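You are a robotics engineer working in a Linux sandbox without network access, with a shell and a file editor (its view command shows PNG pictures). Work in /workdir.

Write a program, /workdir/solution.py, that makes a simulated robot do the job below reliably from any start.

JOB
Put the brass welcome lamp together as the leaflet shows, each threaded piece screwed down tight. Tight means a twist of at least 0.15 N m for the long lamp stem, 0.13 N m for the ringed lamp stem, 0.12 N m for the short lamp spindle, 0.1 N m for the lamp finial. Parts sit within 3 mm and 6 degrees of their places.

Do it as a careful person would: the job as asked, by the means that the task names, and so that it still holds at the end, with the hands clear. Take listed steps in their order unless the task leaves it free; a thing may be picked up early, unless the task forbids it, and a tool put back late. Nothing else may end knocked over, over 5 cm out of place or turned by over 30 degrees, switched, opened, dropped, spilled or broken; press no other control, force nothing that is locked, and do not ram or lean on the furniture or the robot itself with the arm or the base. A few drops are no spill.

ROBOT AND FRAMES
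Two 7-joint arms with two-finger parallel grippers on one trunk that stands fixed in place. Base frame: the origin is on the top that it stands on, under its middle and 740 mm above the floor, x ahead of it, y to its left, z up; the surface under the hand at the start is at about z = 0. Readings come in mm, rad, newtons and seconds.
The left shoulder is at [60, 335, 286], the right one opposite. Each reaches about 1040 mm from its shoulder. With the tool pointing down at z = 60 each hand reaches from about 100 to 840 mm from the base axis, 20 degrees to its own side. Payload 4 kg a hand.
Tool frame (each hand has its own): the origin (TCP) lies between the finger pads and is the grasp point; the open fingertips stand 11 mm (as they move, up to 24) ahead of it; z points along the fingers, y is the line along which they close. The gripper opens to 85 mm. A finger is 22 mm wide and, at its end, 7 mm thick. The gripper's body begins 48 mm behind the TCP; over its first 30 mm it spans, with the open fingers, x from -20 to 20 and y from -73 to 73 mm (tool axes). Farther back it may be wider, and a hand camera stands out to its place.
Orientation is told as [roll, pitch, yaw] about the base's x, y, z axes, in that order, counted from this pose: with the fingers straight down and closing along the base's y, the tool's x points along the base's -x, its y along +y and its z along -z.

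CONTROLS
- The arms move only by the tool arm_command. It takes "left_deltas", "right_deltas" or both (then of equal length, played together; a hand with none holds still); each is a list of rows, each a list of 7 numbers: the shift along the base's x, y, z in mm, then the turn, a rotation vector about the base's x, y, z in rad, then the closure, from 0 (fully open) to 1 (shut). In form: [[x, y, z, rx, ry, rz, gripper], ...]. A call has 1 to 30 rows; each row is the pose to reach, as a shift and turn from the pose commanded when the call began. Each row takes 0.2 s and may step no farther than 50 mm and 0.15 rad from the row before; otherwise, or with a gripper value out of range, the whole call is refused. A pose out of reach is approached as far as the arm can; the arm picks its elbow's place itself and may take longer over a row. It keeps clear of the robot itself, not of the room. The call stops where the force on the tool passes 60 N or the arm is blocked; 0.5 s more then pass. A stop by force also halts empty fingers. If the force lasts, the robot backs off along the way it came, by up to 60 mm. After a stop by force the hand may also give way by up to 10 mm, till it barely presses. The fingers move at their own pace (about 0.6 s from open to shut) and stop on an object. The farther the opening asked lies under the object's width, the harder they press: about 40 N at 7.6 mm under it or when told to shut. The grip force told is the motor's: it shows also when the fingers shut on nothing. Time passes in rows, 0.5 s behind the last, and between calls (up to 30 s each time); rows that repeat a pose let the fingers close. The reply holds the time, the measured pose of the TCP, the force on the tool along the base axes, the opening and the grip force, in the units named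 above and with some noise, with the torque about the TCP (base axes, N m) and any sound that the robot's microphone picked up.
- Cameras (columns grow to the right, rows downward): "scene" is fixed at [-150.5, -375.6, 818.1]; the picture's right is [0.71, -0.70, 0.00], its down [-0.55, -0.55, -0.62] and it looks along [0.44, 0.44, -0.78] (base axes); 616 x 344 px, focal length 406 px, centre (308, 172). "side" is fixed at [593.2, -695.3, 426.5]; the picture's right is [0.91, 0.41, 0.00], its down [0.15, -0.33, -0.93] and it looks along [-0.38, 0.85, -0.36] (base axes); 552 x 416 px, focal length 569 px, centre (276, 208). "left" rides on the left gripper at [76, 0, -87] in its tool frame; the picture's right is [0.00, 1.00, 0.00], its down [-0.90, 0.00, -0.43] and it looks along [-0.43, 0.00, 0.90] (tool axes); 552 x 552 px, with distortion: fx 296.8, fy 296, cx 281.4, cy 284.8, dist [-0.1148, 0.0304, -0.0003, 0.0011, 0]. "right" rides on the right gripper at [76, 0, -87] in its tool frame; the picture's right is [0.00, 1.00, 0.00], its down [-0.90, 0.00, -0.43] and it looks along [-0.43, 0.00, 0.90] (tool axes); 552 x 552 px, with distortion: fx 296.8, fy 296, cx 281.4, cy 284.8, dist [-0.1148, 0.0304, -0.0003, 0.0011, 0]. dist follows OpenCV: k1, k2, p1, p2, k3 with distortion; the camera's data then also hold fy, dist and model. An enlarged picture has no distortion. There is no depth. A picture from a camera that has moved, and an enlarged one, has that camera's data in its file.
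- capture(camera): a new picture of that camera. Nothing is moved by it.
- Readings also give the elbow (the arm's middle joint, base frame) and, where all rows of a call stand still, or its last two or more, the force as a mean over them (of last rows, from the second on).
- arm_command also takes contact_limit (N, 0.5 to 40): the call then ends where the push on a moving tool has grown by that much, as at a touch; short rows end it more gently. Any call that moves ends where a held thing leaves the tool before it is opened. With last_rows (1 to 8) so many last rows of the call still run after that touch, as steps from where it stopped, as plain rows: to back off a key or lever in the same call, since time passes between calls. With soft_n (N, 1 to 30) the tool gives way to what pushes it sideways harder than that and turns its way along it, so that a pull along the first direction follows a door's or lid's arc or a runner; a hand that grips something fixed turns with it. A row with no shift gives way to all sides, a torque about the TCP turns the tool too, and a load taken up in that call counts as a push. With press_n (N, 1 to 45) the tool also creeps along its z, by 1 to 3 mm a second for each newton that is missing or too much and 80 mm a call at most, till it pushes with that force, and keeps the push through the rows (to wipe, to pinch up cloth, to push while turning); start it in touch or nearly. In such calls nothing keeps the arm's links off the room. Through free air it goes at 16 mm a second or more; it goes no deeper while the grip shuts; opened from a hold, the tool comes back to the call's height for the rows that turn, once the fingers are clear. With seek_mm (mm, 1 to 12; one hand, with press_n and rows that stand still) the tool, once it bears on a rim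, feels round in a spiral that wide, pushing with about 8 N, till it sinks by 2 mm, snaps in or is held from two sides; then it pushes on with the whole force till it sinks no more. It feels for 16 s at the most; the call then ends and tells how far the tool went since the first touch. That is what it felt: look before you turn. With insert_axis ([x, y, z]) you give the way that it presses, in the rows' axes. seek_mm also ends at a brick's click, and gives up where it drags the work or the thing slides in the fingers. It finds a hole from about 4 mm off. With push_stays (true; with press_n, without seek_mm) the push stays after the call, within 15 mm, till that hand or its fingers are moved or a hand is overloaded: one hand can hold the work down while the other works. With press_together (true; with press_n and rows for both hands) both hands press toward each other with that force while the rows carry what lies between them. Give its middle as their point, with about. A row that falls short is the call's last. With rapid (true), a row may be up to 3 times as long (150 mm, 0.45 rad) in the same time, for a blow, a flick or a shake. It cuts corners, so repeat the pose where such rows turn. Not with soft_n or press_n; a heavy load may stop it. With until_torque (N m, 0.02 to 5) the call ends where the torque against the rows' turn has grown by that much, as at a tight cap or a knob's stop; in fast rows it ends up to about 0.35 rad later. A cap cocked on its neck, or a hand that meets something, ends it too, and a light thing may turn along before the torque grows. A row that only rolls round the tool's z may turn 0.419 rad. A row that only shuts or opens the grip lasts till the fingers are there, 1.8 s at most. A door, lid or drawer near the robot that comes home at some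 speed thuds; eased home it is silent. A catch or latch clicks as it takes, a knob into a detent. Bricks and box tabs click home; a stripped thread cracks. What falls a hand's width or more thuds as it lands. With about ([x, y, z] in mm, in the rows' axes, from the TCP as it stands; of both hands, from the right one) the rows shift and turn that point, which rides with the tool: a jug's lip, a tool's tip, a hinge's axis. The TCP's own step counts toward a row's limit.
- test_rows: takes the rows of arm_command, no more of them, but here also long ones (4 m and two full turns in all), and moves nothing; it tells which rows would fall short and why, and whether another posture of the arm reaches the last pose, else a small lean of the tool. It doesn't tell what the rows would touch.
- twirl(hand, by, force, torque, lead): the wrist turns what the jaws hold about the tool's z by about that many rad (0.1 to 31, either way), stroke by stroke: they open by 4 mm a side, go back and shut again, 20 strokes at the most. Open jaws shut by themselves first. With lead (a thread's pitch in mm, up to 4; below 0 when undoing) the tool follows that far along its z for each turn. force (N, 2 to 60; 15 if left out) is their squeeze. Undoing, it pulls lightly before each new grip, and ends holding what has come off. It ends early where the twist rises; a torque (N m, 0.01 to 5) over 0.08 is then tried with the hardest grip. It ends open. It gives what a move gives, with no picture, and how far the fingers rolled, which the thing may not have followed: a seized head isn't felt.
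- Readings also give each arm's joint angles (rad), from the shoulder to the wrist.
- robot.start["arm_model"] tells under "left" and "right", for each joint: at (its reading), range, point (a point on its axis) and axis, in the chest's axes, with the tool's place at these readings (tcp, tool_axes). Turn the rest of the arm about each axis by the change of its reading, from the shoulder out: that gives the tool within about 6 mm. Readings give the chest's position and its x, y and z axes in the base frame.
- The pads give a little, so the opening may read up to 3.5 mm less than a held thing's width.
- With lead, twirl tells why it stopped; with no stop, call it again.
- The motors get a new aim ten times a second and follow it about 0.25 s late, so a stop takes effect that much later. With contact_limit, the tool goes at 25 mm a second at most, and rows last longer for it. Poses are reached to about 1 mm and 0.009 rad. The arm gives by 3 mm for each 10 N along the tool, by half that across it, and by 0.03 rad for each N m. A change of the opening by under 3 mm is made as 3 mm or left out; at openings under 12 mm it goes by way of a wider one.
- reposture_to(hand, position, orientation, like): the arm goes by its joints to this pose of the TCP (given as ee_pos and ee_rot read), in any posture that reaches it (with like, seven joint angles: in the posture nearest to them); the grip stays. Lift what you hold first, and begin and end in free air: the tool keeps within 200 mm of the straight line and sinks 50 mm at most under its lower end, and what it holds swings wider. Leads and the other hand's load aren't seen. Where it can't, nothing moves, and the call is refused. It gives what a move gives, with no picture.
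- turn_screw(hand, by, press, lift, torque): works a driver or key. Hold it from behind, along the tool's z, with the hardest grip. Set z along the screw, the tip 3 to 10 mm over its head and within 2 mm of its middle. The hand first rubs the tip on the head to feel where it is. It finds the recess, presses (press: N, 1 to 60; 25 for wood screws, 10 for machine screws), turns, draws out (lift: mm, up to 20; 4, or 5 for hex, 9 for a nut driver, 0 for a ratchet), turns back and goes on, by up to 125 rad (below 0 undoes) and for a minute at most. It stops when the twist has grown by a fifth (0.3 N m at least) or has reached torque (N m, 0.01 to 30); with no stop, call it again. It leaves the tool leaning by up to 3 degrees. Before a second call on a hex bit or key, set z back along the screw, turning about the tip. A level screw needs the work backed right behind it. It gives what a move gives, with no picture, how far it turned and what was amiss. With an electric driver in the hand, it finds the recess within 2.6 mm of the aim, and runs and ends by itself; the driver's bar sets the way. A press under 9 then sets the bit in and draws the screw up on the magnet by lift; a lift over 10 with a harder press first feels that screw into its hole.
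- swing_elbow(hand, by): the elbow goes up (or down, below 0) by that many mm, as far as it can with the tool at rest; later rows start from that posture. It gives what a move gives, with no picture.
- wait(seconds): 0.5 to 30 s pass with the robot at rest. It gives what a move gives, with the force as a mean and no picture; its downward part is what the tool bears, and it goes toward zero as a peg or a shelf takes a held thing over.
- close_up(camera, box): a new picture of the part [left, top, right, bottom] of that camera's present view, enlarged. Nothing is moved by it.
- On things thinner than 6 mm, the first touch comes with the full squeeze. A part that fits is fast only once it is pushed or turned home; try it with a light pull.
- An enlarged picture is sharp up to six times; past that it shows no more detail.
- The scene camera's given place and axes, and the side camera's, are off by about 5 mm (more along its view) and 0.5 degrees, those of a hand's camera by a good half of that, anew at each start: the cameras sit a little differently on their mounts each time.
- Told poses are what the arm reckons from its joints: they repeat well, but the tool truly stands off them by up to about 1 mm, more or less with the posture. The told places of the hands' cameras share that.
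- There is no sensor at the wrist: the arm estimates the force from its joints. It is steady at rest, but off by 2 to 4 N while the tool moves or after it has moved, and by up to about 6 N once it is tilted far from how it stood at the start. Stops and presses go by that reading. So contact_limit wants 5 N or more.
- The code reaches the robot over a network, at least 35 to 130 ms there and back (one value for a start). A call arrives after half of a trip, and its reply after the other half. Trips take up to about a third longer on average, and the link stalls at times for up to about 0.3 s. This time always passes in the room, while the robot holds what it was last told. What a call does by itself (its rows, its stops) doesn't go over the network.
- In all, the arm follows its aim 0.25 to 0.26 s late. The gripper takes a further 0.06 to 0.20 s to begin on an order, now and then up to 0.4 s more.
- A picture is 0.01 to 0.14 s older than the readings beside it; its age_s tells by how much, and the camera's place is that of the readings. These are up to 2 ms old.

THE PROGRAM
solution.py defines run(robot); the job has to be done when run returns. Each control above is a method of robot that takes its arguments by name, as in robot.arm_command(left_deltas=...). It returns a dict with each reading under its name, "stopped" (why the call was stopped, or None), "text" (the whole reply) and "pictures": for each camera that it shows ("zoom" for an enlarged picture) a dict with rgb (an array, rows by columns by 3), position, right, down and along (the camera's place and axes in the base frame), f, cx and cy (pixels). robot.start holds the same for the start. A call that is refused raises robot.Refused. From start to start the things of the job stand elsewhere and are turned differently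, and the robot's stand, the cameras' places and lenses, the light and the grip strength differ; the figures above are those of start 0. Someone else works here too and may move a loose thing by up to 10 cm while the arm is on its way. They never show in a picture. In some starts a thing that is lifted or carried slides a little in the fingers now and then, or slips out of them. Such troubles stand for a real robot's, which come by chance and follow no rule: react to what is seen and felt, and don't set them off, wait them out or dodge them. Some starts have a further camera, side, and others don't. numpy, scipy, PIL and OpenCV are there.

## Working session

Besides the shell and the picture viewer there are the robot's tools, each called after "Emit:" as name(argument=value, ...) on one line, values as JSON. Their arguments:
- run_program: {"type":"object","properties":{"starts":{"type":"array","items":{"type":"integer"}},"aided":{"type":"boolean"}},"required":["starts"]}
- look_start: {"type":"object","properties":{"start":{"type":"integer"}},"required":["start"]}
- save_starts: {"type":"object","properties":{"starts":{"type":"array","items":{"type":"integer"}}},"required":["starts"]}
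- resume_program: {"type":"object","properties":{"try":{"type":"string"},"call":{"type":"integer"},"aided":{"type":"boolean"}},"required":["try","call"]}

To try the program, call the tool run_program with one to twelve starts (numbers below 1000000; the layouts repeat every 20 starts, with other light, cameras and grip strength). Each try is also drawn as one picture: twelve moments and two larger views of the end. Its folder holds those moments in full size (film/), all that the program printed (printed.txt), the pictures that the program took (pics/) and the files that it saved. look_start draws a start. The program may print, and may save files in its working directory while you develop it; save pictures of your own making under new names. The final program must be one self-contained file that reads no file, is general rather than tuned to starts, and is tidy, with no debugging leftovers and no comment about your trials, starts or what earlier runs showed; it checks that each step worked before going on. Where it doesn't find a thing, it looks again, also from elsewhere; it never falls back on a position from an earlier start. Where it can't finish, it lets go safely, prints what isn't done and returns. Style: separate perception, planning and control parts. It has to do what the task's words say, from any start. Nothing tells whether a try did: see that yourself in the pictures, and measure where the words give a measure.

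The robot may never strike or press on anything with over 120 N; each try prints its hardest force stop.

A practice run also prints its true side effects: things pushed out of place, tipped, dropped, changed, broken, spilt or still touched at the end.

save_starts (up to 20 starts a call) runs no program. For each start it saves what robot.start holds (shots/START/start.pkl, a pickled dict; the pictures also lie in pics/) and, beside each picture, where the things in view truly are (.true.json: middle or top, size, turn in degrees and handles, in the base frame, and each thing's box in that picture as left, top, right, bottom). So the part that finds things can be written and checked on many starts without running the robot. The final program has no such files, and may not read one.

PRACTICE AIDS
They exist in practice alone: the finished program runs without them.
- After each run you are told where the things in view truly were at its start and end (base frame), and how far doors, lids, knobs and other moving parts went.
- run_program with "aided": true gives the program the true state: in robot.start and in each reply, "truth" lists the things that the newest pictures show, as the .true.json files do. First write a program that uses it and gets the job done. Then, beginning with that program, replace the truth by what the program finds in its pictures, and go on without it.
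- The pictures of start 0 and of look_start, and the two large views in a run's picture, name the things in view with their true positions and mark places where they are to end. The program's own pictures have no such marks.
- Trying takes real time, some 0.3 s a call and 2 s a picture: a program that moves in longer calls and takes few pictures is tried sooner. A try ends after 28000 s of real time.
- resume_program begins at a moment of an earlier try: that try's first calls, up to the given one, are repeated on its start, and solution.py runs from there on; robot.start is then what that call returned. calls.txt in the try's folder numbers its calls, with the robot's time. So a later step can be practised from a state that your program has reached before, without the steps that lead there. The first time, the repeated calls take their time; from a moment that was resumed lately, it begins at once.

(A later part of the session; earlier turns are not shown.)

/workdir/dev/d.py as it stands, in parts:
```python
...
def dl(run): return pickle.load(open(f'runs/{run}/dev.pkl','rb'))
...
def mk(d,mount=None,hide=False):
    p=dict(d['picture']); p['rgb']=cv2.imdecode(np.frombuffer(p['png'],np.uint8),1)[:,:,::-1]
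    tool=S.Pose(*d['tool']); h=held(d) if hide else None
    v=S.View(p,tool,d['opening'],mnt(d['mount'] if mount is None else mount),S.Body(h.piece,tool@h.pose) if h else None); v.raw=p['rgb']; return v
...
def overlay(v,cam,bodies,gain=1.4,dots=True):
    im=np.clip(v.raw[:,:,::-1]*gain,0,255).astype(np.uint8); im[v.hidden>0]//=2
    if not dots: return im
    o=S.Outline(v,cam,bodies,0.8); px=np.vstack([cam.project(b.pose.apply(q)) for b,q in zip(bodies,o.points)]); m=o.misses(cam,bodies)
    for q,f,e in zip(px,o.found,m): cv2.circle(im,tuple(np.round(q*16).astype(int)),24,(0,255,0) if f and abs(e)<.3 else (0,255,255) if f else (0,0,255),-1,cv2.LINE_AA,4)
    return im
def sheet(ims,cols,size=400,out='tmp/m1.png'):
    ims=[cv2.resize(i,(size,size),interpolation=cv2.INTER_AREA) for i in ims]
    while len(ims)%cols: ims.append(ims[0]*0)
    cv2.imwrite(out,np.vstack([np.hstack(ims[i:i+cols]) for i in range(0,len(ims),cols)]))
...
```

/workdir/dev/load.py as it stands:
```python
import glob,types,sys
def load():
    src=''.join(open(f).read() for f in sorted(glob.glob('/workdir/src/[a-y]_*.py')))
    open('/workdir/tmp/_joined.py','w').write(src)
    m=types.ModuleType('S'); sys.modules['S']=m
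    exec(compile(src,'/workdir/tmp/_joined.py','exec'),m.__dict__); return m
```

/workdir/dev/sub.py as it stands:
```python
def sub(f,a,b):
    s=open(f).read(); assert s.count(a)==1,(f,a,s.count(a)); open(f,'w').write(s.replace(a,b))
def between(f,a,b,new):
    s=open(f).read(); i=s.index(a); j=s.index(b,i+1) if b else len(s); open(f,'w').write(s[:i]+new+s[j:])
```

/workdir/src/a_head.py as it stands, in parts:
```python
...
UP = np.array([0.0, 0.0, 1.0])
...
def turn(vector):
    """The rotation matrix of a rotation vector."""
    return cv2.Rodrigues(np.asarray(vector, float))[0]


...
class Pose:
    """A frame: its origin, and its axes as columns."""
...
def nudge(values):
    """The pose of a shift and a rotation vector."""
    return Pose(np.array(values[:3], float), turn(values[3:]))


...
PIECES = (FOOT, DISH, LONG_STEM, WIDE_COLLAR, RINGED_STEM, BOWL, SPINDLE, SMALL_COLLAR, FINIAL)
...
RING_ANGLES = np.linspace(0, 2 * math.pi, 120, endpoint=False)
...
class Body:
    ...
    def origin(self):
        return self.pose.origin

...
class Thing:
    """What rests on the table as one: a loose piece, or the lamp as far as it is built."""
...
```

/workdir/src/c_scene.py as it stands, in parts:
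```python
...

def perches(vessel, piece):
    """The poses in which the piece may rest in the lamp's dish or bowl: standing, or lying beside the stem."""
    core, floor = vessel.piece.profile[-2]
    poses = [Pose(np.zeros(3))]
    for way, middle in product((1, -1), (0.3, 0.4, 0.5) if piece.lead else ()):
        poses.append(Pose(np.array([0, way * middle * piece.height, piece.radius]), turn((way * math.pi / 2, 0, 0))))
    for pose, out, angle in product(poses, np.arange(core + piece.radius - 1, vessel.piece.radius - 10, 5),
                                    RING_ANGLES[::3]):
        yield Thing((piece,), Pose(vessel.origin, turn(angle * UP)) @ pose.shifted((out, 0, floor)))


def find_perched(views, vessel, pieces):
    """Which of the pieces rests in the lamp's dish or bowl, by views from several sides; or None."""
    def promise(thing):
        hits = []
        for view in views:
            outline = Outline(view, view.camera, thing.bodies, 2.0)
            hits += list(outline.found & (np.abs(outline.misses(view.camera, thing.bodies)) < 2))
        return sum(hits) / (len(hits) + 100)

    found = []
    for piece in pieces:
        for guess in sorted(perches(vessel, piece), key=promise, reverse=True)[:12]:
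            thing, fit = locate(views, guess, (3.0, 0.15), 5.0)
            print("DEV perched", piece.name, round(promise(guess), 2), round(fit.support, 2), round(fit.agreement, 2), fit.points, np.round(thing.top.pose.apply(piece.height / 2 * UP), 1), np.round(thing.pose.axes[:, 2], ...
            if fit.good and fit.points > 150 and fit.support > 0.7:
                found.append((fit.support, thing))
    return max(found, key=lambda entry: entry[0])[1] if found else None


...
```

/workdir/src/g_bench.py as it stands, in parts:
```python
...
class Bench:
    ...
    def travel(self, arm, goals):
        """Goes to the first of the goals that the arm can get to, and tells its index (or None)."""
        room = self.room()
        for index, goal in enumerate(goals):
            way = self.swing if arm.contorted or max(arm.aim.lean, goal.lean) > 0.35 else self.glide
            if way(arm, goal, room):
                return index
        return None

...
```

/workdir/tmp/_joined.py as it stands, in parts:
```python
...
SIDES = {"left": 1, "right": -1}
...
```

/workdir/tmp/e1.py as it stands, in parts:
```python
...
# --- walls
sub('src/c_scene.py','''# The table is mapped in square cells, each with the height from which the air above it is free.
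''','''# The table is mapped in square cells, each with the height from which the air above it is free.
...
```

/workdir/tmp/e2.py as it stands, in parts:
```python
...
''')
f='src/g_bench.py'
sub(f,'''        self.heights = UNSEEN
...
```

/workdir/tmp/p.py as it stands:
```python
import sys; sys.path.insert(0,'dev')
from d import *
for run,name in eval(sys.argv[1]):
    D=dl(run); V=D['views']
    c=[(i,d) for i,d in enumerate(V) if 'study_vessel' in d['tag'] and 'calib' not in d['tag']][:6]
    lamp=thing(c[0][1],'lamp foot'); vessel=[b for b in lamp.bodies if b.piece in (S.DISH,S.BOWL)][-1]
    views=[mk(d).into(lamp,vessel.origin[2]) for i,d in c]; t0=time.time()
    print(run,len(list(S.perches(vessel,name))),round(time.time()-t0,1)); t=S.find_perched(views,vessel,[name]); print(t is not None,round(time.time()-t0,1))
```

Emit:
run_program(starts=[0,1,2,4,6,8,9,14], aided=true)

```text
start 0: the program ran to its end; ended at 1482 s after 1053 calls; force stops 0; side effects: none; picture: runs/028_start0/film.png
truly, at the start (base frame, mm): lamp foot middle [289.0, 28.0, 30.0], turned 164.0 degrees; lamp drip dish middle [445.0, 75.0, 8.0], turned 93.0 degrees; wide lamp collar middle [332.0, -117.0, 6.0], turned -136.0 degrees; lamp oil bowl middle [170.0, -216.0, 12.0], turned 108.0 degrees; small lamp collar middle [160.0, -34.0, 6.0], turned -141.0 degrees; long lamp stem middle [484.0, -119.0, 40.0], turned 27.0 degrees; ringed lamp stem middle [406.0, 307.0, 40.0], turned 130.0 degrees; short lamp spindle middle [236.0, 265.0, 25.0], turned 50.0 degrees; lamp finial middle [181.0, 132.0, 24.0], turned 91.0 degrees; lamp leaflet middle [647.0, 52.0, 133.0], turned -92.0 degrees; bell push module middle [360.0, -390.0, 17.0], turned -90.0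 degrees
truly, at the end (base frame, mm): lamp foot middle [290.0, 29.0, 30.0], turned 156.0 degrees; lamp drip dish middle [289.0, 30.0, 43.0], turned 97.0 degrees; wide lamp collar middle [290.0, 29.0, 116.0], turned 1.0 degrees; lamp oil bowl middle [295.0, 33.0, 181.0], turned 130.0 degrees; small lamp collar middle [160.0, -34.0, 6.0], turned -141.0 degrees; long lamp stem middle [290.0, 29.0, 91.0], turned -112.0 degrees; ringed lamp stem middle [290.0, 29.0, 162.0], turned -27.0 degrees; short lamp spindle middle [277.0, 33.0, 199.0], turned -139.0 degrees; lamp finial middle [181.0, 132.0, 24.0], turned 91.0 degrees
                                                                                                                                                                                                                                                                                                                                                                                                                                                                                                                                                                                                                                                                                                                                                                                                                                                                                                                                                                                                                                                                                                                                                                                                                                                                                                                                                                                                                                                                                                                                                                                                                                                                                                                                                                                                                                     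                                                                                                                                                                                                                                                                                                                                                                                                                                                                                                                                                                                                                                                                                                                     .
END 1481.7 lamp oil bowl elbows 427 551

start 1: the program ran to its end; ended at 714 s after 491 calls; force stops 0; side effects: none; picture: runs/028_start1/film.png
truly, at the start (base frame, mm): lamp foot middle [259.0, 183.0, 30.0], turned 30.0 degrees; lamp drip dish middle [226.0, 362.0, 8.0], turned -52.0 degrees; wide lamp collar middle [336.0, -13.0, 6.0], turned 101.0 degrees; lamp oil bowl middle [282.0, -186.0, 12.0], turned -59.0 degrees; small lamp collar middle [393.0, 185.0, 6.0], turned 62.0 degrees; long lamp stem middle [430.0, -156.0, 40.0], turned -144.0 degrees; ringed lamp stem middle [377.0, 256.0, 40.0], turned 31.0 degrees; short lamp spindle middle [417.0, 13.0, 25.0], turned -106.0 degrees; lamp finial middle [471.0, 281.0, 24.0], turned 34.0 degrees; lamp leaflet middle [647.0, 47.0, 133.0], turned -86.0 degrees; bell push module middle [360.0, -290.0, 17.0], turned -90.0 degrees; switch module middle [270.0, -290.0, 17.0], turned -90.0 degrees
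truly, at the end (base frame, mm): lamp foot middle [210.0, 209.0, 30.0], turned 30.0 degrees; lamp drip dish middle [210.0, 209.0, 43.0], turned -97.0 degrees; wide lamp collar middle [243.0, 187.0, 49.0], turned -36.0 degrees; lamp oil bowl middle [282.0, -186.0, 12.0], turned -59.0 degrees; small lamp collar middle [393.0, 185.0, 6.0], turned 62.0 degrees; long lamp stem middle [210.0, 209.0, 91.0], turned -112.0 degrees; ringed lamp stem middle [377.0, 256.0, 40.0], turned 31.0 degrees; short lamp spindle middle [417.0, 13.0, 25.0], turned -106.0 degrees; lamp finial middle [440.0, 259.0, 24.0], turned 3.0 degrees; switch module middle [270.0, -360.0, 17.0], turned -90.0 degrees; switch module middle [270.0, -430.0, 17.0], turned -90.0 degrees; pilot light module middle [360.0, -360.0, 16.0], turned -90.0 degrees; switch module middle [270.0, -290.0, 17.0], turned -90.0 degrees; fuse holder module middle [360.0, -430.0, 18.0], turned -90.0 degrees; bell push module middle [360.0, -290.0, 17.0], turned -90.0 degrees; cover frame middle [455.0, -360.0, 4.0], turned -90.0 degrees
                                                                                                                                                                                                                                                                                                                                                                                                                                                                                                                                                                                                                                                                                                                                                                                                                                                                                                                                                                                                                                                                                                                                                                                                                                                                                                                                                     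                                                                                                                                                                                                                                                                                                                                                                                                                                                                                                                                                                                                                                                                                                                                                                                                                                                                                                                                                                                                                                                                                                                                                                                                     .
END 714.0 long lamp stem elbows 428 390

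start 2: the program ran to its end; ended at 1419 s after 613 calls; force stops 0; side effects: none; picture: runs/028_start2/film.png
truly, at the start (base frame, mm): lamp foot middle [295.0, -69.0, 30.0], turned -91.0 degrees; lamp drip dish middle [340.0, 97.0, 8.0], turned -148.0 degrees; wide lamp collar middle [131.0, -87.0, 6.0], turned -50.0 degrees; lamp oil bowl middle [237.0, -261.0, 12.0], turned -127.0 degrees; small lamp collar middle [307.0, 350.0, 6.0], turned -134.0 degrees; long lamp stem middle [85.0, 41.0, 40.0], turned 144.0 degrees; ringed lamp stem middle [257.0, 231.0, 40.0], turned -92.0 degrees; short lamp spindle middle [226.0, 181.0, 25.0], turned 154.0 degrees; lamp finial middle [391.0, -102.0, 24.0], turned 50.0 degrees; lamp leaflet middle [552.0, 50.0, 133.0], turned -87.0 degrees; bell push module middle [260.0, -390.0, 17.0], turned -90.0 degrees; cover frame middle [355.0, -460.0, 4.0], turned -90.0 degrees
truly, at the end (base frame, mm): lamp foot middle [294.0, -69.0, 30.0], turned -91.0 degrees; lamp drip dish middle [294.0, -70.0, 43.0], turned -162.0 degrees; wide lamp collar middle [295.0, -70.0, 116.0], turned -35.0 degrees; lamp oil bowl middle [296.0, -74.0, 181.0], turned 24.0 degrees; small lamp collar middle [295.0, -70.0, 227.0], turned 159.0 degrees; long lamp stem middle [294.0, -69.0, 91.0], turned 80.0 degrees; ringed lamp stem middle [294.0, -69.0, 162.0], turned 79.0 degrees; short lamp spindle middle [294.0, -69.0, 217.0], turned 91.0 degrees; lamp finial middle [294.0, -69.0, 256.0], turned 146.0 degrees; bell push module middle [260.0, -390.0, 17.0], turned -90.0 degrees; pilot light module middle [260.0, -460.0, 16.0], turned -90.0 degrees; switch module middle [170.0, -390.0, 17.0], turned -90.0 degrees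; switch module middle [170.0, -460.0, 17.0], turned -90.0 degrees; cover frame middle [355.0, -460.0, 4.0], turned -90.0 degrees; fuse holder module middle [260.0, -530.0, 18.0], turned -90.0 degrees; switch module middle [170.0, -530.0, 17.0], turned -90.0 degrees
                                                                                                                                                                                                                                                                                                                                                                                                                                                                                                                                                                                                                                                                                                                                                                                                                                                                                                                                                                                                                                                                                                                                                                                                                                                                                                                                                                                                                                                                                                                                                                                                                                                                                                                                                                                                                                                                                                                                                                                                                                                                                                                                                                                                                     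                                                                                                                                                                                                                                                                                                                                       .
END 1418.7 lamp finial elbows 461 395

start 4: the program ran to its end; ended at 1193 s after 787 calls; force stops 0; side effects: none; picture: runs/028_start4/film.png
truly, at the start (base frame, mm): lamp foot middle [219.0, 105.0, 30.0], turned 52.0 degrees; lamp drip dish middle [262.0, 372.0, 8.0], turned 43.0 degrees; wide lamp collar middle [286.0, -176.0, 6.0], turned -59.0 degrees; lamp oil bowl middle [451.0, -15.0, 12.0], turned 87.0 degrees; small lamp collar middle [407.0, 358.0, 6.0], turned 99.0 degrees; long lamp stem middle [419.0, -163.0, 40.0], turned -76.0 degrees; ringed lamp stem middle [492.0, 284.0, 40.0], turned -62.0 degrees; short lamp spindle middle [208.0, 250.0, 25.0], turned -147.0 degrees; lamp finial middle [371.0, 92.0, 24.0], turned 109.0 degrees; lamp leaflet middle [665.0, 110.0, 133.0], turned -90.0 degrees; bell push module middle [360.0, -340.0, 17.0], turned -90.0 degrees
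truly, at the end (base frame, mm): lamp foot middle [218.0, 105.0, 30.0], turned 49.0 degrees; lamp drip dish middle [217.0, 105.0, 43.0], turned -30.0 degrees; wide lamp collar middle [218.0, 105.0, 116.0], turned -54.0 degrees; lamp oil bowl middle [223.0, 107.0, 181.0], turned 110.0 degrees; small lamp collar middle [407.0, 358.0, 6.0], turned 99.0 degrees; long lamp stem middle [218.0, 105.0, 91.0], turned -93.0 degrees; ringed lamp stem middle [218.0, 105.0, 162.0], turned -146.0 degrees; short lamp spindle middle [204.0, 106.0, 199.0], turned 162.0 degrees; lamp finial middle [371.0, 92.0, 24.0], turned 109.0 degrees
                                                                                                                                                                                                                                                                                                                                                                                                                                                                                                                                                                                                                                                                                                                                                                                                                                                                                                                                                                                                                                                                                                                                                                                                                                                                                                                                                                                                                                                                                                                                                                                                                                                                                                                                                                                                                                        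                                                                                                                                                                                                                                                                                                                                                                                                                                                                                                                                                                                                                                                                                                                  .
END 1192.4 lamp oil bowl elbows 431 527

start 6: the program ran to its end; ended at 1300 s after 734 calls; force stops 0; side effects: none; picture: runs/028_start6/film.png
truly, at the start (base frame, mm): lamp foot middle [250.0, -18.0, 30.0], turned 84.0 degrees; lamp drip dish middle [262.0, 159.0, 8.0], turned -40.0 degrees; wide lamp collar middle [474.0, -9.0, 6.0], turned 97.0 degrees; lamp oil bowl middle [259.0, -197.0, 12.0], turned 92.0 degrees; small lamp collar middle [366.0, 42.0, 6.0], turned -5.0 degrees; long lamp stem middle [102.0, -3.0, 40.0], turned -150.0 degrees; ringed lamp stem middle [467.0, -123.0, 40.0], turned 67.0 degrees; short lamp spindle middle [420.0, 286.0, 25.0], turned 83.0 degrees; lamp finial middle [360.0, -73.0, 24.0], turned 71.0 degrees; lamp leaflet middle [650.0, -1.0, 133.0], turned -91.0 degrees; bell push module middle [360.0, -390.0, 17.0], turned -90.0 degrees; cover frame middle [455.0, -460.0, 4.0], turned -90.0 degrees; pilot light module middle [360.0, -460.0, 16.0], turned -90.0 degrees; switch module middle [270.0, -390.0, 17.0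], turned -90.0 degrees; switch module middle [270.0, -460.0, 17.0], turned -90.0 degrees; fuse holder module middle [360.0, -530.0, 18.0], turned -90.0 degrees
truly, at the end (base frame, mm): lamp foot middle [250.0, -18.0, 30.0], turned 82.0 degrees; lamp drip dish middle [251.0, -18.0, 43.0], turned -59.0 degrees; wide lamp collar middle [250.0, -18.0, 116.0], turned 111.0 degrees; lamp oil bowl middle [256.0, -16.0, 181.0], turned 121.0 degrees; small lamp collar middle [250.0, -19.0, 227.0], turned -55.0 degrees; long lamp stem middle [250.0, -18.0, 91.0], turned -159.0 degrees; ringed lamp stem middle [250.0, -18.0, 162.0], turned 57.0 degrees; short lamp spindle middle [250.0, -18.0, 217.0], turned 12.0 degrees; lamp finial middle [268.0, 2.0, 206.0], turned 89.0 degrees; switch module middle [270.0, -390.0, 17.0], turned -90.0 degrees; lamp leaflet middle [650.0, -1.0, 133.0], turned -91.0 degrees; switch module middle [270.0, -460.0, 17.0], turned -90.0 degrees; bell push module middle [360.0, -390.0, 17.0], turned -90.0 degrees; pilot light module middle [360.0, -460.0, 16.0], turned -90.0 degrees; switch module middle [270.0, -530.0, 17.0], turned -90.0 degrees; fuse holder module middle [360.0, -530.0, 18.0], turned -90.0 degrees
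                                                                                                                                                                                                                                                                                                                                                                                                                                                                                                                                                                                                                                                                                                                                                                                                                                                                                                                                                                                                                                                                                                                                                                                                                                                                                                                                                                                                                                                                                                                                                                                                                                                                                                                                                                                                                                                                                                                                                                                                                                                                                                                                                                                                                                                                                                                                                                                                                                                                                                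                                                      .
END 1300.0 small lamp collar elbows 364 578

start 8: the program ran to its end; ended at 816 s after 560 calls; force stops 0; side effects: none; picture: runs/028_start8/film.png
truly, at the start (base frame, mm): lamp foot middle [215.0, -82.0, 30.0], turned -92.0 degrees; lamp drip dish middle [231.0, 170.0, 8.0], turned 123.0 degrees; wide lamp collar middle [154.0, -193.0, 6.0], turned 105.0 degrees; lamp oil bowl middle [300.0, -234.0, 12.0], turned 132.0 degrees; small lamp collar middle [391.0, -61.0, 6.0], turned 104.0 degrees; long lamp stem middle [80.0, -99.0, 40.0], turned -144.0 degrees; ringed lamp stem middle [228.0, 23.0, 40.0], turned -149.0 degrees; short lamp spindle middle [277.0, 34.0, 25.0], turned 90.0 degrees; lamp finial middle [352.0, -10.0, 24.0], turned 97.0 degrees; lamp leaflet middle [536.0, -91.0, 133.0], turned -89.0 degrees; bell push module middle [260.0, -490.0, 17.0], turned -90.0 degrees; cover frame middle [355.0, -560.0, 4.0], turned -90.0 degrees; pilot light module middle [260.0, -560.0, 16.0], turned -90.0 degrees; switch module middle [170.0, -490.0, 17.0], turned -90.0 degrees
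truly, at the end (base frame, mm): lamp foot middle [215.0, -82.0, 30.0], turned -93.0 degrees; lamp drip dish middle [215.0, -81.0, 43.0], turned 91.0 degrees; wide lamp collar middle [175.0, -82.0, 49.0], turned 48.0 degrees; lamp oil bowl middle [300.0, -234.0, 12.0], turned 132.0 degrees; small lamp collar middle [391.0, -61.0, 6.0], turned 104.0 degrees; long lamp stem middle [215.0, -82.0, 91.0], turned -144.0 degrees; ringed lamp stem middle [228.0, 23.0, 40.0], turned -149.0 degrees; short lamp spindle middle [277.0, 34.0, 25.0], turned 90.0 degrees; lamp finial middle [352.0, -10.0, 24.0], turned 97.0 degrees; bell push module middle [260.0, -490.0, 17.0], turned -90.0 degrees; switch module middle [170.0, -490.0, 17.0], turned -90.0 degrees; pilot light module middle [260.0, -560.0, 16.0], turned -90.0 degrees; switch module middle [170.0, -560.0, 17.0], turned -90.0 degrees; cover frame middle [355.0, -560.0, 4.0], turned -90.0 degrees; fuse holder module middle [260.0, -630.0, 18.0], turned -90.0 degrees
                                                                                                                                                                                                                                                                                                                                                                                                                                                                                                                                                                                                                                                                                                                                                                                                                                                                                                                                                                                                                                                                                                                                                                                                                                                                                                                                                                                                                       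                                                                                                                                                                                                                                                                                                                                                                                                                                                                                                                                                                                                                                                                                                                                                                                                                                                                                                                                                                                                                                                                                                                                   .
END 816.4 long lamp stem elbows 450 561

start 9: the program ran to its end; ended at 1266 s after 848 calls; force stops 0; side effects: none; picture: runs/028_start9/film.png
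truly, at the start (base frame, mm): lamp foot middle [322.0, 63.0, 30.0], turned -159.0 degrees; lamp drip dish middle [260.0, 358.0, 8.0], turned 53.0 degrees; wide lamp collar middle [255.0, -111.0, 6.0], turned -98.0 degrees; lamp oil bowl middle [422.0, -104.0, 12.0], turned 23.0 degrees; small lamp collar middle [469.0, 225.0, 6.0], turned -128.0 degrees; long lamp stem middle [511.0, 20.0, 40.0], turned -3.0 degrees; ringed lamp stem middle [378.0, 244.0, 40.0], turned 19.0 degrees; short lamp spindle middle [457.0, 368.0, 25.0], turned 177.0 degrees; lamp finial middle [454.0, 23.0, 24.0], turned -103.0 degrees; lamp leaflet middle [657.0, -14.0, 133.0], turned -88.0 degrees; bell push module middle [360.0, -340.0, 17.0], turned -90.0 degrees; switch module middle [270.0, -340.0, 17.0], turned -90.0 degrees; cover frame middle [455.0, -410.0, 4.0], turned -90.0 degrees; pilot light module middle [360.0, -410.0, 16.0], turned -90.0 degrees
truly, at the end (base frame, mm): lamp foot middle [322.0, 62.0, 30.0], turned -163.0 degrees; lamp drip dish middle [323.0, 62.0, 43.0], turned 3.0 degrees; wide lamp collar middle [322.0, 63.0, 116.0], turned -129.0 degrees; lamp oil bowl middle [326.0, 59.0, 181.0], turned 50.0 degrees; small lamp collar middle [469.0, 225.0, 6.0], turned -128.0 degrees; long lamp stem middle [322.0, 62.0, 91.0], turned -153.0 degrees; ringed lamp stem middle [322.0, 62.0, 162.0], turned -164.0 degrees; short lamp spindle middle [330.0, 74.0, 199.0], turned 122.0 degrees; lamp finial middle [454.0, 23.0, 24.0], turned -103.0 degrees; lamp leaflet middle [657.0, -14.0, 133.0], turned -88.0 degrees; switch module middle [270.0, -410.0, 17.0], turned -90.0 degrees; switch module middle [270.0, -340.0, 17.0], turned -90.0 degrees; pilot light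 module middle [360.0, -410.0, 16.0], turned -90.0 degrees; switch module middle [270.0, -480.0, 17.0], turned -90.0 degrees; bell push module middle [360.0, -340.0, 17.0], turned -90.0 degrees; fuse holder module middle [360.0, -480.0, 18.0], turned -90.0 degrees
                                                                                                                                                                                                                                                                                                                                                                                                                                                                                                                                                                                                                                                                                                                                                                                                                                                                                                                                                                                                                                                                                                                                                                                                                                                                                                                                                                                                                                                                                                                                                                                                                                                                                                                                                                                                                                                                                                                                                                                                                                                                                                                                                                                                                       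                                                                                                                                                                                                                                                                                                                                   .
END 1266.2 lamp oil bowl elbows 518 521

start 14: the program ran to its end; ended at 1261 s after 545 calls; force stops 0; side effects: none; picture: runs/028_start14/film.png
truly, at the start (base frame, mm): lamp foot middle [361.0, 109.0, 30.0], turned 56.0 degrees; lamp drip dish middle [128.0, 172.0, 8.0], turned 22.0 degrees; wide lamp collar middle [237.0, 5.0, 6.0], turned -178.0 degrees; lamp oil bowl middle [415.0, -422.0, 12.0], turned 63.0 degrees; small lamp collar middle [317.0, -26.0, 6.0], turned 46.0 degrees; long lamp stem middle [351.0, -98.0, 40.0], turned 43.0 degrees; ringed lamp stem middle [233.0, -243.0, 40.0], turned 90.0 degrees; short lamp spindle middle [248.0, -164.0, 25.0], turned -110.0 degrees; lamp finial middle [415.0, -259.0, 24.0], turned -109.0 degrees; lamp leaflet middle [594.0, -60.0, 133.0], turned -90.0 degrees; bell push module middle [310.0, -540.0, 17.0], turned -90.0 degrees; cover frame middle [405.0, -610.0, 4.0], turned -90.0 degrees; switch module middle [220.0, -540.0, 17.0], turned -90.0 degrees; pilot light module middle [310.0, -610.0, 16.0], turned -90.0 degrees
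truly, at the end (base frame, mm): lamp foot middle [361.0, 109.0, 30.0], turned 51.0 degrees; lamp drip dish middle [361.0, 109.0, 43.0], turned -2.0 degrees; wide lamp collar middle [361.0, 109.0, 116.0], turned -149.0 degrees; lamp oil bowl middle [365.0, 113.0, 181.0], turned 138.0 degrees; small lamp collar middle [360.0, 109.0, 227.0], turned 71.0 degrees; long lamp stem middle [361.0, 109.0, 91.0], turned 27.0 degrees; ringed lamp stem middle [361.0, 109.0, 162.0], turned -133.0 degrees; short lamp spindle middle [361.0, 109.0, 217.0], turned -103.0 degrees; lamp finial middle [361.0, 109.0, 256.0], turned 78.0 degrees; bell push module middle [310.0, -540.0, 17.0], turned -90.0 degrees; switch module middle [220.0, -540.0, 17.0], turned -90.0 degrees; pilot light module middle [310.0, -610.0, 16.0], turned -90.0 degrees; switch module middle [220.0, -610.0, 17.0], turned -90.0 degrees
                                                                                                                                                                                                                                                                                                                                                                                                                                                                                                                                                                                                                                                                                                                                                                                                                                                                                                                                                                                                                                                                                                                                                                                                                                                                                                                                                                                                                                                                                                                                                     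                                                                                                                                                                                                                                                                                                                                                                                                                                                                                                                                                                                                                                                                                                                                                                                                                                                                                                                                                                                                       .
END 1261.3 lamp finial elbows 416 428
```

```bash
cd /workdir; for s in 0 1 2 4 6 8 9 14; do echo "== $s"; grep -E "FORCED|FELL|Setback|rescue|BUG|put_down|heard" runs/028_start$s/printed.txt | cut -c1-200 | uniq; done
```

```text
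== 0
[107 v33] put_down done
Setback: the long lamp stem has slipped out of the hand
FORCED DROP long lamp stem lamp gap 37
Setback: the long lamp stem has slipped out of the hand
Setback: the lamp foot is not where it was
[363 v126] search FELL long lamp stem truth [307.0, 0.0, 76.0] [32.0, 32.0, 80.0] mine [307.0, -0.2, 75.9] axis [0.06, -0.08, 1.0] r 32
Setback: the long lamp stem is not where it was
[526 v150] put_down done
FORCED DROP wide lamp collar lamp gap 36
Setback: the wide lamp collar has slipped out of the hand
[728 v165] search FELL wide lamp collar truth [199.0, 9.0, 6.0] [50.0, 50.0, 12.0] mine [197.9, 9.5, 6.0] axis [0.0, 0.0, 1.0] r 94
   [790] arm_command: heard: thud
FORCED DROP ringed lamp stem lamp gap 48
Setback: the ringed lamp stem has slipped out of the hand
[848 v206] search FELL ringed lamp stem truth [302.0, 57.0, 78.0] [28.0, 28.0, 80.0] mine [301.0, 57.2, 77.7] axis [-0.0, 0.0, 1.0] r 30
[907 v209] put_down done
[907 v209] rescue ringed lamp stem True
FORCED DROP short lamp spindle lamp gap 38
Setback: the short lamp spindle has slipped out of the hand
[1482 v327] search FELL short lamp spindle truth [277.0, 33.0, 199.0] [24.0, 24.0, 49.0] mine MISSING
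== 1
Setback: the lamp foot is not where it was
[166 v46] put_down done
[200 v49] put_down done
FORCED DROP wide lamp collar lamp gap 38
Setback: the wide lamp collar has slipped out of the hand
[513 v91] search FELL wide lamp collar truth [243.0, 187.0, 49.0] [50.0, 50.0, 12.0] mine [243.2, 186.8, 48.6] axis [-0.21, 0.15, 0.97] r 38
[513 v91] rescue wide lamp collar False
Setback: the wide lamp collar cannot be stood up
[556 v99] rescue wide lamp collar False
Setback: the wide lamp collar cannot be stood up
[608 v108] rescue wide lamp collar False
Setback: the wide lamp collar cannot be stood up
[649 v116] rescue wide lamp collar False
Setback: the wide lamp collar cannot be stood up
[702 v125] rescue wide lamp collar False
Setback: the wide lamp collar cannot be stood up
== 2
[108 v33] put_down done
Setback: the small lamp collar is not where it was
[196 v48] put_down done
FORCED DROP lamp finial lamp gap 27
Setback: the lamp finial has slipped out of the hand
   [1026] arm_command: heard: thud
[1064 v97] search FELL lamp finial truth [424.0, 155.0, 12.0] [24.0, 24.0, 47.0] mine [425.0, 154.7, 12.3] axis [0.17, -0.99, 0.02] r 266
[1132 v100] put_down done
== 4
[117 v32] put_down done
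   [374] arm_command: heard: thud
FORCED DROP ringed lamp stem lamp gap 46
Setback: the ringed lamp stem has slipped out of the hand
[495 v96] search FELL ringed lamp stem truth [234.0, 131.0, 78.0] [28.0, 28.0, 80.0] mine [233.5, 130.4, 78.0] axis [0.0, -0.0, 1.0] r 30
[566 v99] put_down done
[566 v99] rescue ringed lamp stem True
FORCED DROP short lamp spindle lamp gap 38
Setback: the short lamp spindle has slipped out of the hand
[1192 v219] search FELL short lamp spindle truth [204.0, 106.0, 199.0] [24.0, 24.0, 49.0] mine MISSING
== 6
FORCED DROP lamp finial lamp gap 37
Setback: the lamp finial has slipped out of the hand
[1300 v189] search FELL lamp finial truth [268.0, 2.0, 206.0] [24.0, 24.0, 47.0] mine MISSING
== 8
FORCED DROP wide lamp collar lamp gap 25
Setback: the wide lamp collar has slipped out of the hand
[473 v98] search FELL wide lamp collar truth [175.0, -82.0, 49.0] [50.0, 50.0, 12.0] mine [175.5, -81.6, 48.4] axis [0.26, 0.01, 0.96] r 38
[473 v98] rescue wide lamp collar False
Setback: the wide lamp collar cannot be stood up
[558 v114] rescue wide lamp collar False
Setback: the wide lamp collar cannot be stood up
[636 v129] rescue wide lamp collar False
Setback: the wide lamp collar cannot be stood up
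[722 v145] rescue wide lamp collar False
Setback: the wide lamp collar cannot be stood up
[800 v160] rescue wide lamp collar False
Setback: the wide lamp collar cannot be stood up
== 9
[110 v32] put_down done
FORCED DROP wide lamp collar lamp gap 32
Setback: the wide lamp collar has slipped out of the hand
[374 v60] search FELL wide lamp collar truth [384.0, -17.0, 6.0] [50.0, 50.0, 12.0] mine [383.6, -16.1, 6.0] axis [0.0, 0.0, 1.0] r 100
[405 v63] put_down done
   [462] arm_command: heard: thud
FORCED DROP ringed lamp stem lamp gap 58
Setback: the ringed lamp stem has slipped out of the hand
[490 v82] search FELL ringed lamp stem truth [237.0, 136.0, 13.0] [28.0, 28.0, 80.0] mine [237.1, 135.8, 13.0] axis [-0.99, 0.14, -0.01] r 103
[552 v85] put_down done
[622 v88] put_down done
Setback: the ringed lamp stem was out of reach
FORCED DROP short lamp spindle lamp gap 28
Setback: the short lamp spindle has slipped out of the hand
[1266 v224] search FELL short lamp spindle truth [330.0, 74.0, 199.0] [24.0, 24.0, 49.0] mine MISSING
== 14
   [901] arm_command: heard: thud, thud
FORCED DROP lamp finial lamp gap 30
Setback: the lamp finial has slipped out of the hand
[930 v87] search FELL lamp finial truth [424.0, -129.0, 12.0] [24.0, 24.0, 47.0] mine [423.5, -128.5, 11.4] axis [-0.82, 0.57, 0.05] r 252
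[982 v90] put_down done
```

```bash
cd /workdir && for s in 0 1 2 4 6 8 9 14; do echo "== $s"; grep -E "ELBOW" runs/028_start$s/printed.txt | cut -c1-200 | head -6; done
```

```text
== 0
   [243] ELBOW right 430 arm_command /add/search/search/study at [447.0, -413.0, 130.0] q [-0.52, 0.48, -0.42, 1.93, 0.26, 0.78, -0.25]
   [244] ELBOW right 551 arm_command /add/search/search/study at [458.0, -491.0, 130.0] q [-0.97, 0.69, -0.9, 1.81, 0.65, 0.97, 1.38]
   [404] ELBOW right 433 arm_command /add/search/search/scan/park at [290.0, -400.0, 400.0] q [0.84, -0.33, 0.77, 1.74, 0.23, 1.64, -0.38]
   [1181] ELBOW left 427 arm_command /add/search/search/scan at [164.0, 158.0, 320.0] q [1.07, -0.26, 0.02, 2.03, 0.01, 1.37, -1.04]
   [1296] ELBOW right 531 arm_command /add/search/search/study at [451.0, -537.0, 130.0] q [-0.94, 0.63, -0.68, 1.77, 0.49, 0.92, 1.52]
   [1358] ELBOW right 508 arm_command /add/search/search/study at [348.0, -487.0, 130.0] q [-1.18, 0.48, -0.9, 2.13, 0.54, 0.78, 1.46]
== 1
== 2
   [0] ELBOW left 461 arm_command  at [373.0, 270.0, 380.0] q [1.95, -0.36, 1.32, 1.64, 0.35, 1.59, 2.51]
== 4
   [892] ELBOW left 431 arm_command /add/search/search/scan/park at [290.0, 400.0, 400.0] q [0.83, -0.32, 0.76, 1.74, 0.22, 1.64, -0.37]
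   [936] ELBOW right 521 arm_command /add/search/search/study at [459.0, -484.0, 130.0] q [-0.87, 0.63, -0.75, 1.82, 0.53, 0.91, 1.48]
   [991] ELBOW right 505 arm_command /add/search/search/study at [354.0, -435.0, 130.0] q [-1.1, 0.49, -1.0, 2.17, 0.59, 0.78, 1.4]
   [1039] ELBOW right 527 arm_command /add/search/search/study at [478.0, -424.0, 130.0] q [-0.81, 0.69, -0.92, 1.81, 0.66, 0.97, 1.36]
   [1105] ELBOW right 448 arm_command /add/search/search/study at [378.0, -407.0, 130.0] q [-0.77, 0.41, -0.69, 2.13, 0.4, 0.73, 1.61]
== 6
   [905] ELBOW right 539 arm_command /add/search/search/study at [446.0, -461.0, 130.0] q [-0.94, 0.66, -0.92, 1.88, 0.64, 0.94, 1.38]
   [1103] ELBOW right 439 arm_command /add/search/search/study at [384.0, -440.0, 130.0] q [-0.72, 0.39, -0.5, 2.1, 0.29, 0.71, -0.3]
   [1108] ELBOW right 461 arm_command /add/search/search/study at [448.0, -461.0, 130.0] q [-0.67, 0.52, -0.47, 1.88, 0.3, 0.82, -0.29]
   [1110] ELBOW right 578 arm_command /add/search/search/study at [448.0, -540.0, 130.0] q [-1.09, 0.73, -0.94, 1.77, 0.69, 1.01, 1.35]
== 8
   [0] ELBOW right 561 arm_command  at [440.0, -320.0, 244.0] q [-0.87, 0.78, -1.6, 1.77, 0.79, 1.45, 2.28]
   [423] ELBOW left 450 arm_command /add/search/search/scan/park at [290.0, 365.0, 400.0] q [0.98, -0.35, 0.74, 1.75, 0.23, 1.65, -0.4]
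== 9
   [0] ELBOW left 518 arm_command  at [461.0, 287.0, 380.0] q [2.37, -0.74, 1.34, 1.41, 0.75, 1.84, 2.28]
   [871] ELBOW right 510 arm_command /add/search/search/study at [358.0, -435.0, 130.0] q [-1.09, 0.5, -1.01, 2.16, 0.61, 0.79, 1.39]
   [1044] ELBOW right 520 arm_command /add/search/search/study at [460.0, -484.0, 130.0] q [-0.87, 0.62, -0.75, 1.82, 0.53, 0.91, 1.48]
   [1080] ELBOW right 468 arm_command /add/search/search/study at [465.0, -472.0, 130.0] q [-0.66, 0.55, -0.46, 1.82, 0.32, 0.84, 1.53]
   [1107] ELBOW right 521 arm_command /add/search/search/study at [467.0, -429.0, 130.0] q [-0.82, 0.66, -0.89, 1.84, 0.63, 0.95, 1.38]
   [1150] ELBOW right 449 arm_command /add/search/search/study at [379.0, -407.0, 130.0] q [-0.77, 0.41, -0.69, 2.13, 0.4, 0.72, 1.61]
== 14
   [0] ELBOW right 428 arm_command  at [470.0, -272.0, 245.0] q [-0.51, 0.47, -0.95, 1.67, 0.4, 1.21, 2.61]
```

```bash
cd /workdir && python3 tmp/pv.py 028_start0 028_start6 028_start9; grep -h "DEV perched" runs/028_start6/printed.txt | head -8 | cut -c13-;  grep -h "DEV perched" runs/028_start9/printed.txt | head -5 | cut -c13-; cat > tmp/pv2.py <<'E'
import sys; sys.path.insert(0,'dev')
from d import *
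ims=[]
for run in sys.argv[1:]:
    D=dl(run); V=D['views']
    c=[(i,d) for i,d in enumerate(V) if 'study_vessel' in d['tag'] and 'calib' not in d['tag'] and d['things']['lamp foot'][0]>=6][:6]
    print(run,[i for i,d in c])
    for i,d in c: ims.append(overlay(mk(d),None,None,dots=False))
sheet(ims,6,300)
E
python3 tmp/pv2.py 028_start0 028_start6 028_start9
```

```text
028_start0 [120, 121, 122, 123, 124, 125]
028_start6 [105, 106, 107, 108, 109, 110]
028_start9 [135, 136, 137, 138, 139, 140]
lamp finial 0.6 0.46 0.65 277 [282.6 -23.5 187. ] [ 0.04  0.99 -0.15]
lamp finial 0.59 0.47 0.68 346 [256.6  11.9 186.8] [-0.97  0.2  -0.12]
lamp finial 0.58 0.52 0.72 361 [283.5 -13.5 189.4] [ 0.13 -0.99 -0.04]
lamp finial 0.58 0.52 0.71 387 [266.3  11.3 188.6] [-0.88  0.47  0.07]
lamp finial 0.57 0.53 0.76 354 [282.6 -17.2 186.2] [ 0.07 -0.99 -0.16]
lamp finial 0.57 0.47 0.67 282 [281.6 -34.4 186.5] [-0.06 -1.    0.04]
lamp finial 0.57 0.5 0.75 372 [280.1  -2.8 187.2] [ 0.55 -0.83 -0.01]
lamp finial 0.57 0.51 0.73 335 [283.1 -16.6 187.6] [-0.08 -0.98  0.16]
short lamp spindle 0.69 0.62 0.81 555 [343.9  69.5 186. ] [ 0.46 -0.89  0.01]
short lamp spindle 0.69 0.6 0.78 539 [344.3  69.4 187. ] [ 0.51 -0.86  0.03]
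short lamp spindle 0.68 0.55 0.75 492 [320.7  85.6 185.9] [-0.99  0.16 -0.04]
short lamp spindle 0.68 0.64 0.82 588 [343.2  68.1 184.5] [ 0.34 -0.94 -0.04]
short lamp spindle 0.67 0.55 0.78 506 [321.4  83.9 186.1] [-1.    0.02  0.02]
028_start0 [250, 251, 252, 253, 254, 255]
028_start6 [105, 106, 107, 108, 109, 110]
028_start9 [135, 136, 137, 138, 139, 140]
```

View /workdir/tmp/m1.png

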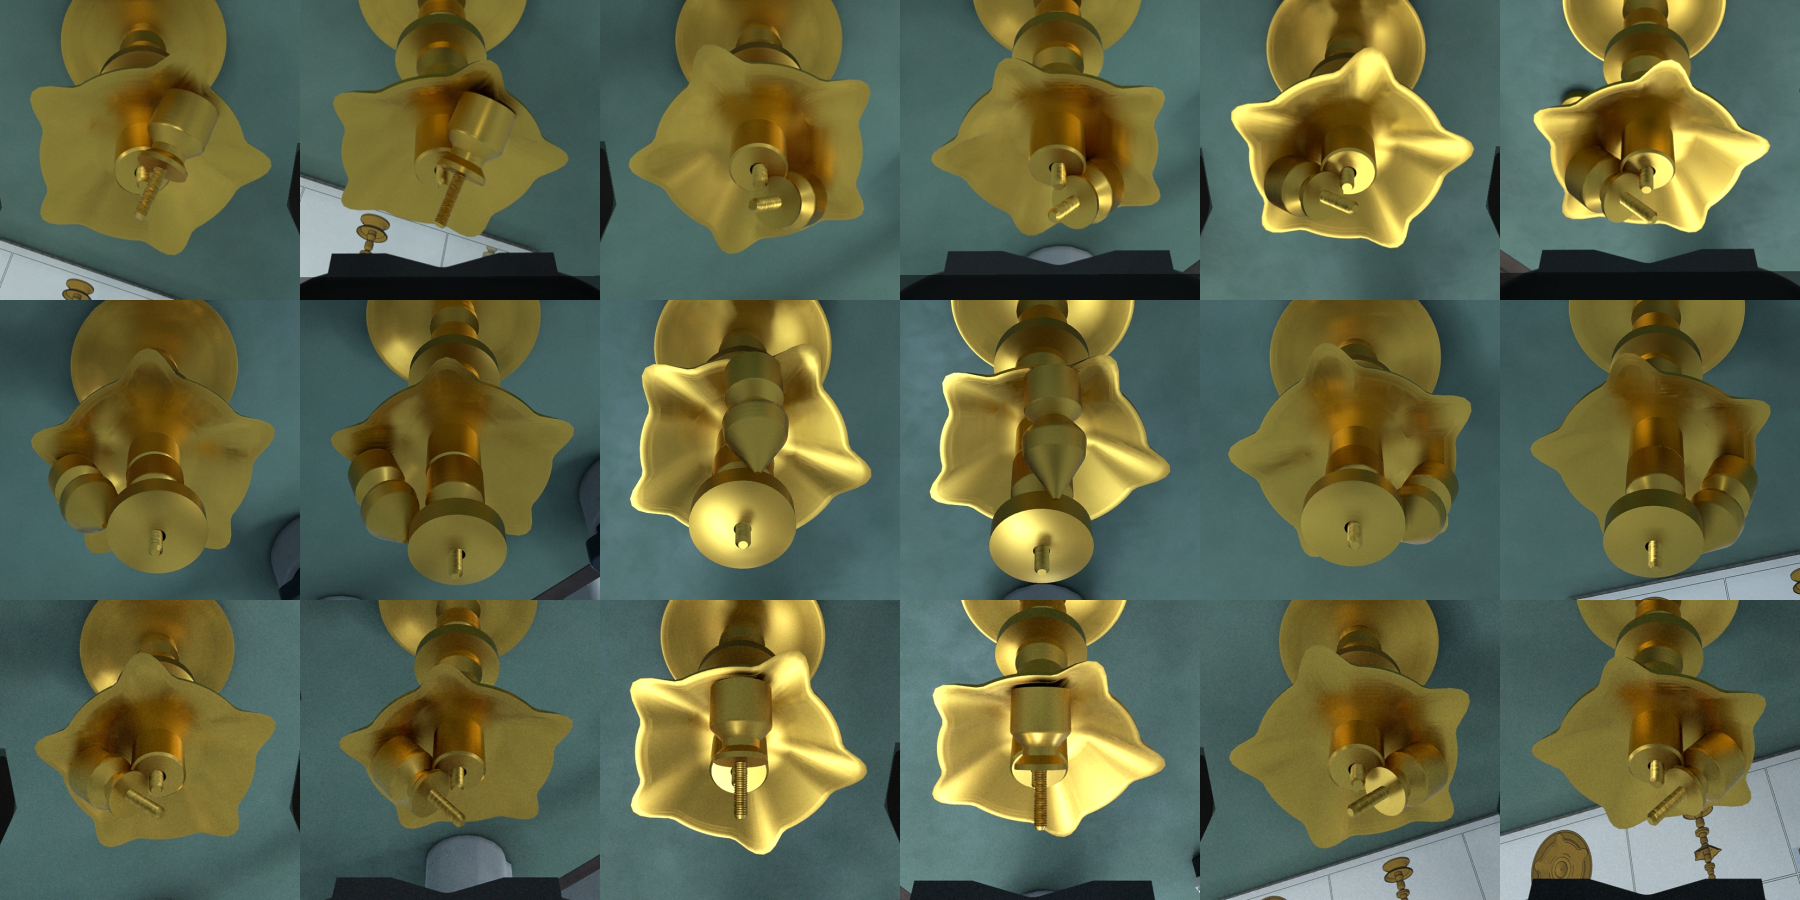

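```bash
cd /workdir && cat > tmp/e.py <<'E'
import sys; sys.path.insert(0,'dev')
from sub import *
between('src/c_scene.py','def perches(','def find_perched(','''def perches(vessel, piece):
    """The poses in which the piece may rest in the lamp's dish or bowl: on its floor, or leaning in from its wall."""
    (rim, brim), (core, floor) = vessel.piece.profile[2:4]
    for out in np.arange(core + piece.radius - 1, vessel.piece.radius - 10, 5):
        wall = np.interp(out, (core, rim), (floor, brim))
        poses = [nudge((out, 0, floor, 0, 0, 0))] + [nudge((out, 0, wall, 0, -lean, 0)) for lean in (0.3, 0.6)]
        for way, share in product((1, -1), (0.3, 0.45) if piece.lead else ()):
            poses.append(nudge((out, way * share * piece.height, floor + piece.radius, way * math.pi / 2, 0, 0)))
        for pose, angle in product(poses, RING_ANGLES[::3]):
            yield Thing((piece,), Pose(vessel.origin, turn(angle * UP)) @ pose)


''')
sub('src/c_scene.py','fit.support > 0.7:','fit.support > 0.75:')
sub('tmp/p.py',"and 'calib' not in d['tag']]","and 'calib' not in d['tag'] and d['things']['lamp foot'][0]==S.PIECES.index(name)]")
sub('src/g_bench.py','''            way = self.swing if arm.contorted or max(arm.aim.lean, goal.lean) > 0.35 else self.glide
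''','''            by_joints = arm.contorted or max(arm.aim.lean, goal.lean) > 0.35 or SIDES[arm.side] * goal.origin[1] > 360
            way = self.swing if by_joints else self.glide
''')
E
python3 tmp/e.py; python3 tmp/p.py "[('028_start0',S.SPINDLE),('028_start4',S.SPINDLE),('028_start6',S.FINIAL),('028_start9',S.SPINDLE),('027_start2',S.FINIAL),('028_start8',S.WIDE_COLLAR)]" | sed 's/DEV perched //' | awk '/^0/{n=0} {n++; if(n<=5||/^(True|False)/)print}'
```

```text
028_start0 1400 0.0
short lamp spindle 0.77 0.88 0.93 631 [276.5  33.  199.3] [ 0.66 -0.17  0.73]
short lamp spindle 0.69 0.89 0.93 640 [276.5  33.  199.3] [ 0.66 -0.17  0.73]
short lamp spindle 0.61 0.52 0.72 373 [275.8  30.3 199.9] [ 0.62 -0.07  0.78]
short lamp spindle 0.6 0.49 0.74 354 [281.   25.1 197.6] [0.47 0.21 0.86]
True 16.7
028_start4 1400 0.0
short lamp spindle 0.79 0.89 0.94 636 [203.9 105.7 199. ] [0.66 0.04 0.75]
short lamp spindle 0.7 0.88 0.94 634 [203.9 105.7 199. ] [0.66 0.04 0.75]
short lamp spindle 0.69 0.88 0.93 628 [203.8 105.7 199. ] [0.66 0.04 0.75]
short lamp spindle 0.68 0.81 0.85 581 [202.9 105.3 199.9] [0.62 0.02 0.79]
True 21.0
028_start6 1400 0.0
lamp finial 0.65 0.94 0.96 462 [268.1   2.3 206. ] [-0.19 -0.35  0.92]
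lamp finial 0.61 0.95 0.97 467 [268.1   2.3 206. ] [-0.19 -0.35  0.92]
lamp finial 0.6 0.95 0.97 467 [268.1   2.3 206. ] [-0.19 -0.35  0.92]
lamp finial 0.59 0.5 0.73 306 [282.5 -20.4 187.4] [ 0.03  0.99 -0.15]
True 17.5
028_start9 1400 0.0
short lamp spindle 0.81 0.9 0.92 727 [330.2  73.5 199.2] [-0.37 -0.56  0.74]
short lamp spindle 0.75 0.9 0.92 729 [330.2  73.5 199.2] [-0.37 -0.56  0.74]
short lamp spindle 0.71 0.69 0.78 539 [332.5  77.1 202.5] [-0.28 -0.42  0.86]
short lamp spindle 0.71 0.61 0.78 551 [343.6  69.4 186. ] [ 0.44 -0.9   0.01]
True 16.7
027_start2 1400 0.0
lamp finial 0.71 0.91 0.96 469 [284.7 -50.3 187.4] [-0.96 -0.27  0.01]
lamp finial 0.68 0.91 0.96 469 [284.7 -50.3 187.4] [-0.96 -0.27  0.01]
lamp finial 0.65 0.56 0.71 327 [282.6 -47.3 186.2] [-0.87 -0.49  0.06]
lamp finial 0.63 0.91 0.96 468 [284.7 -50.3 187.4] [-0.96 -0.27  0.01]
True 14.4
028_start8 240 0.0
wide lamp collar 0.64 0.85 0.96 490 [175.5 -81.6  48.4] [0.26 0.01 0.96]
wide lamp collar 0.61 0.61 0.77 373 [175.7 -81.6  48.5] [0.57 0.04 0.82]
wide lamp collar 0.54 0.86 0.96 492 [175.5 -81.6  48.4] [0.26 0.01 0.96]
wide lamp collar 0.52 0.58 0.68 338 [177.3 -82.1  51.3] [ 0.44 -0.04  0.9 ]
True 3.7
```

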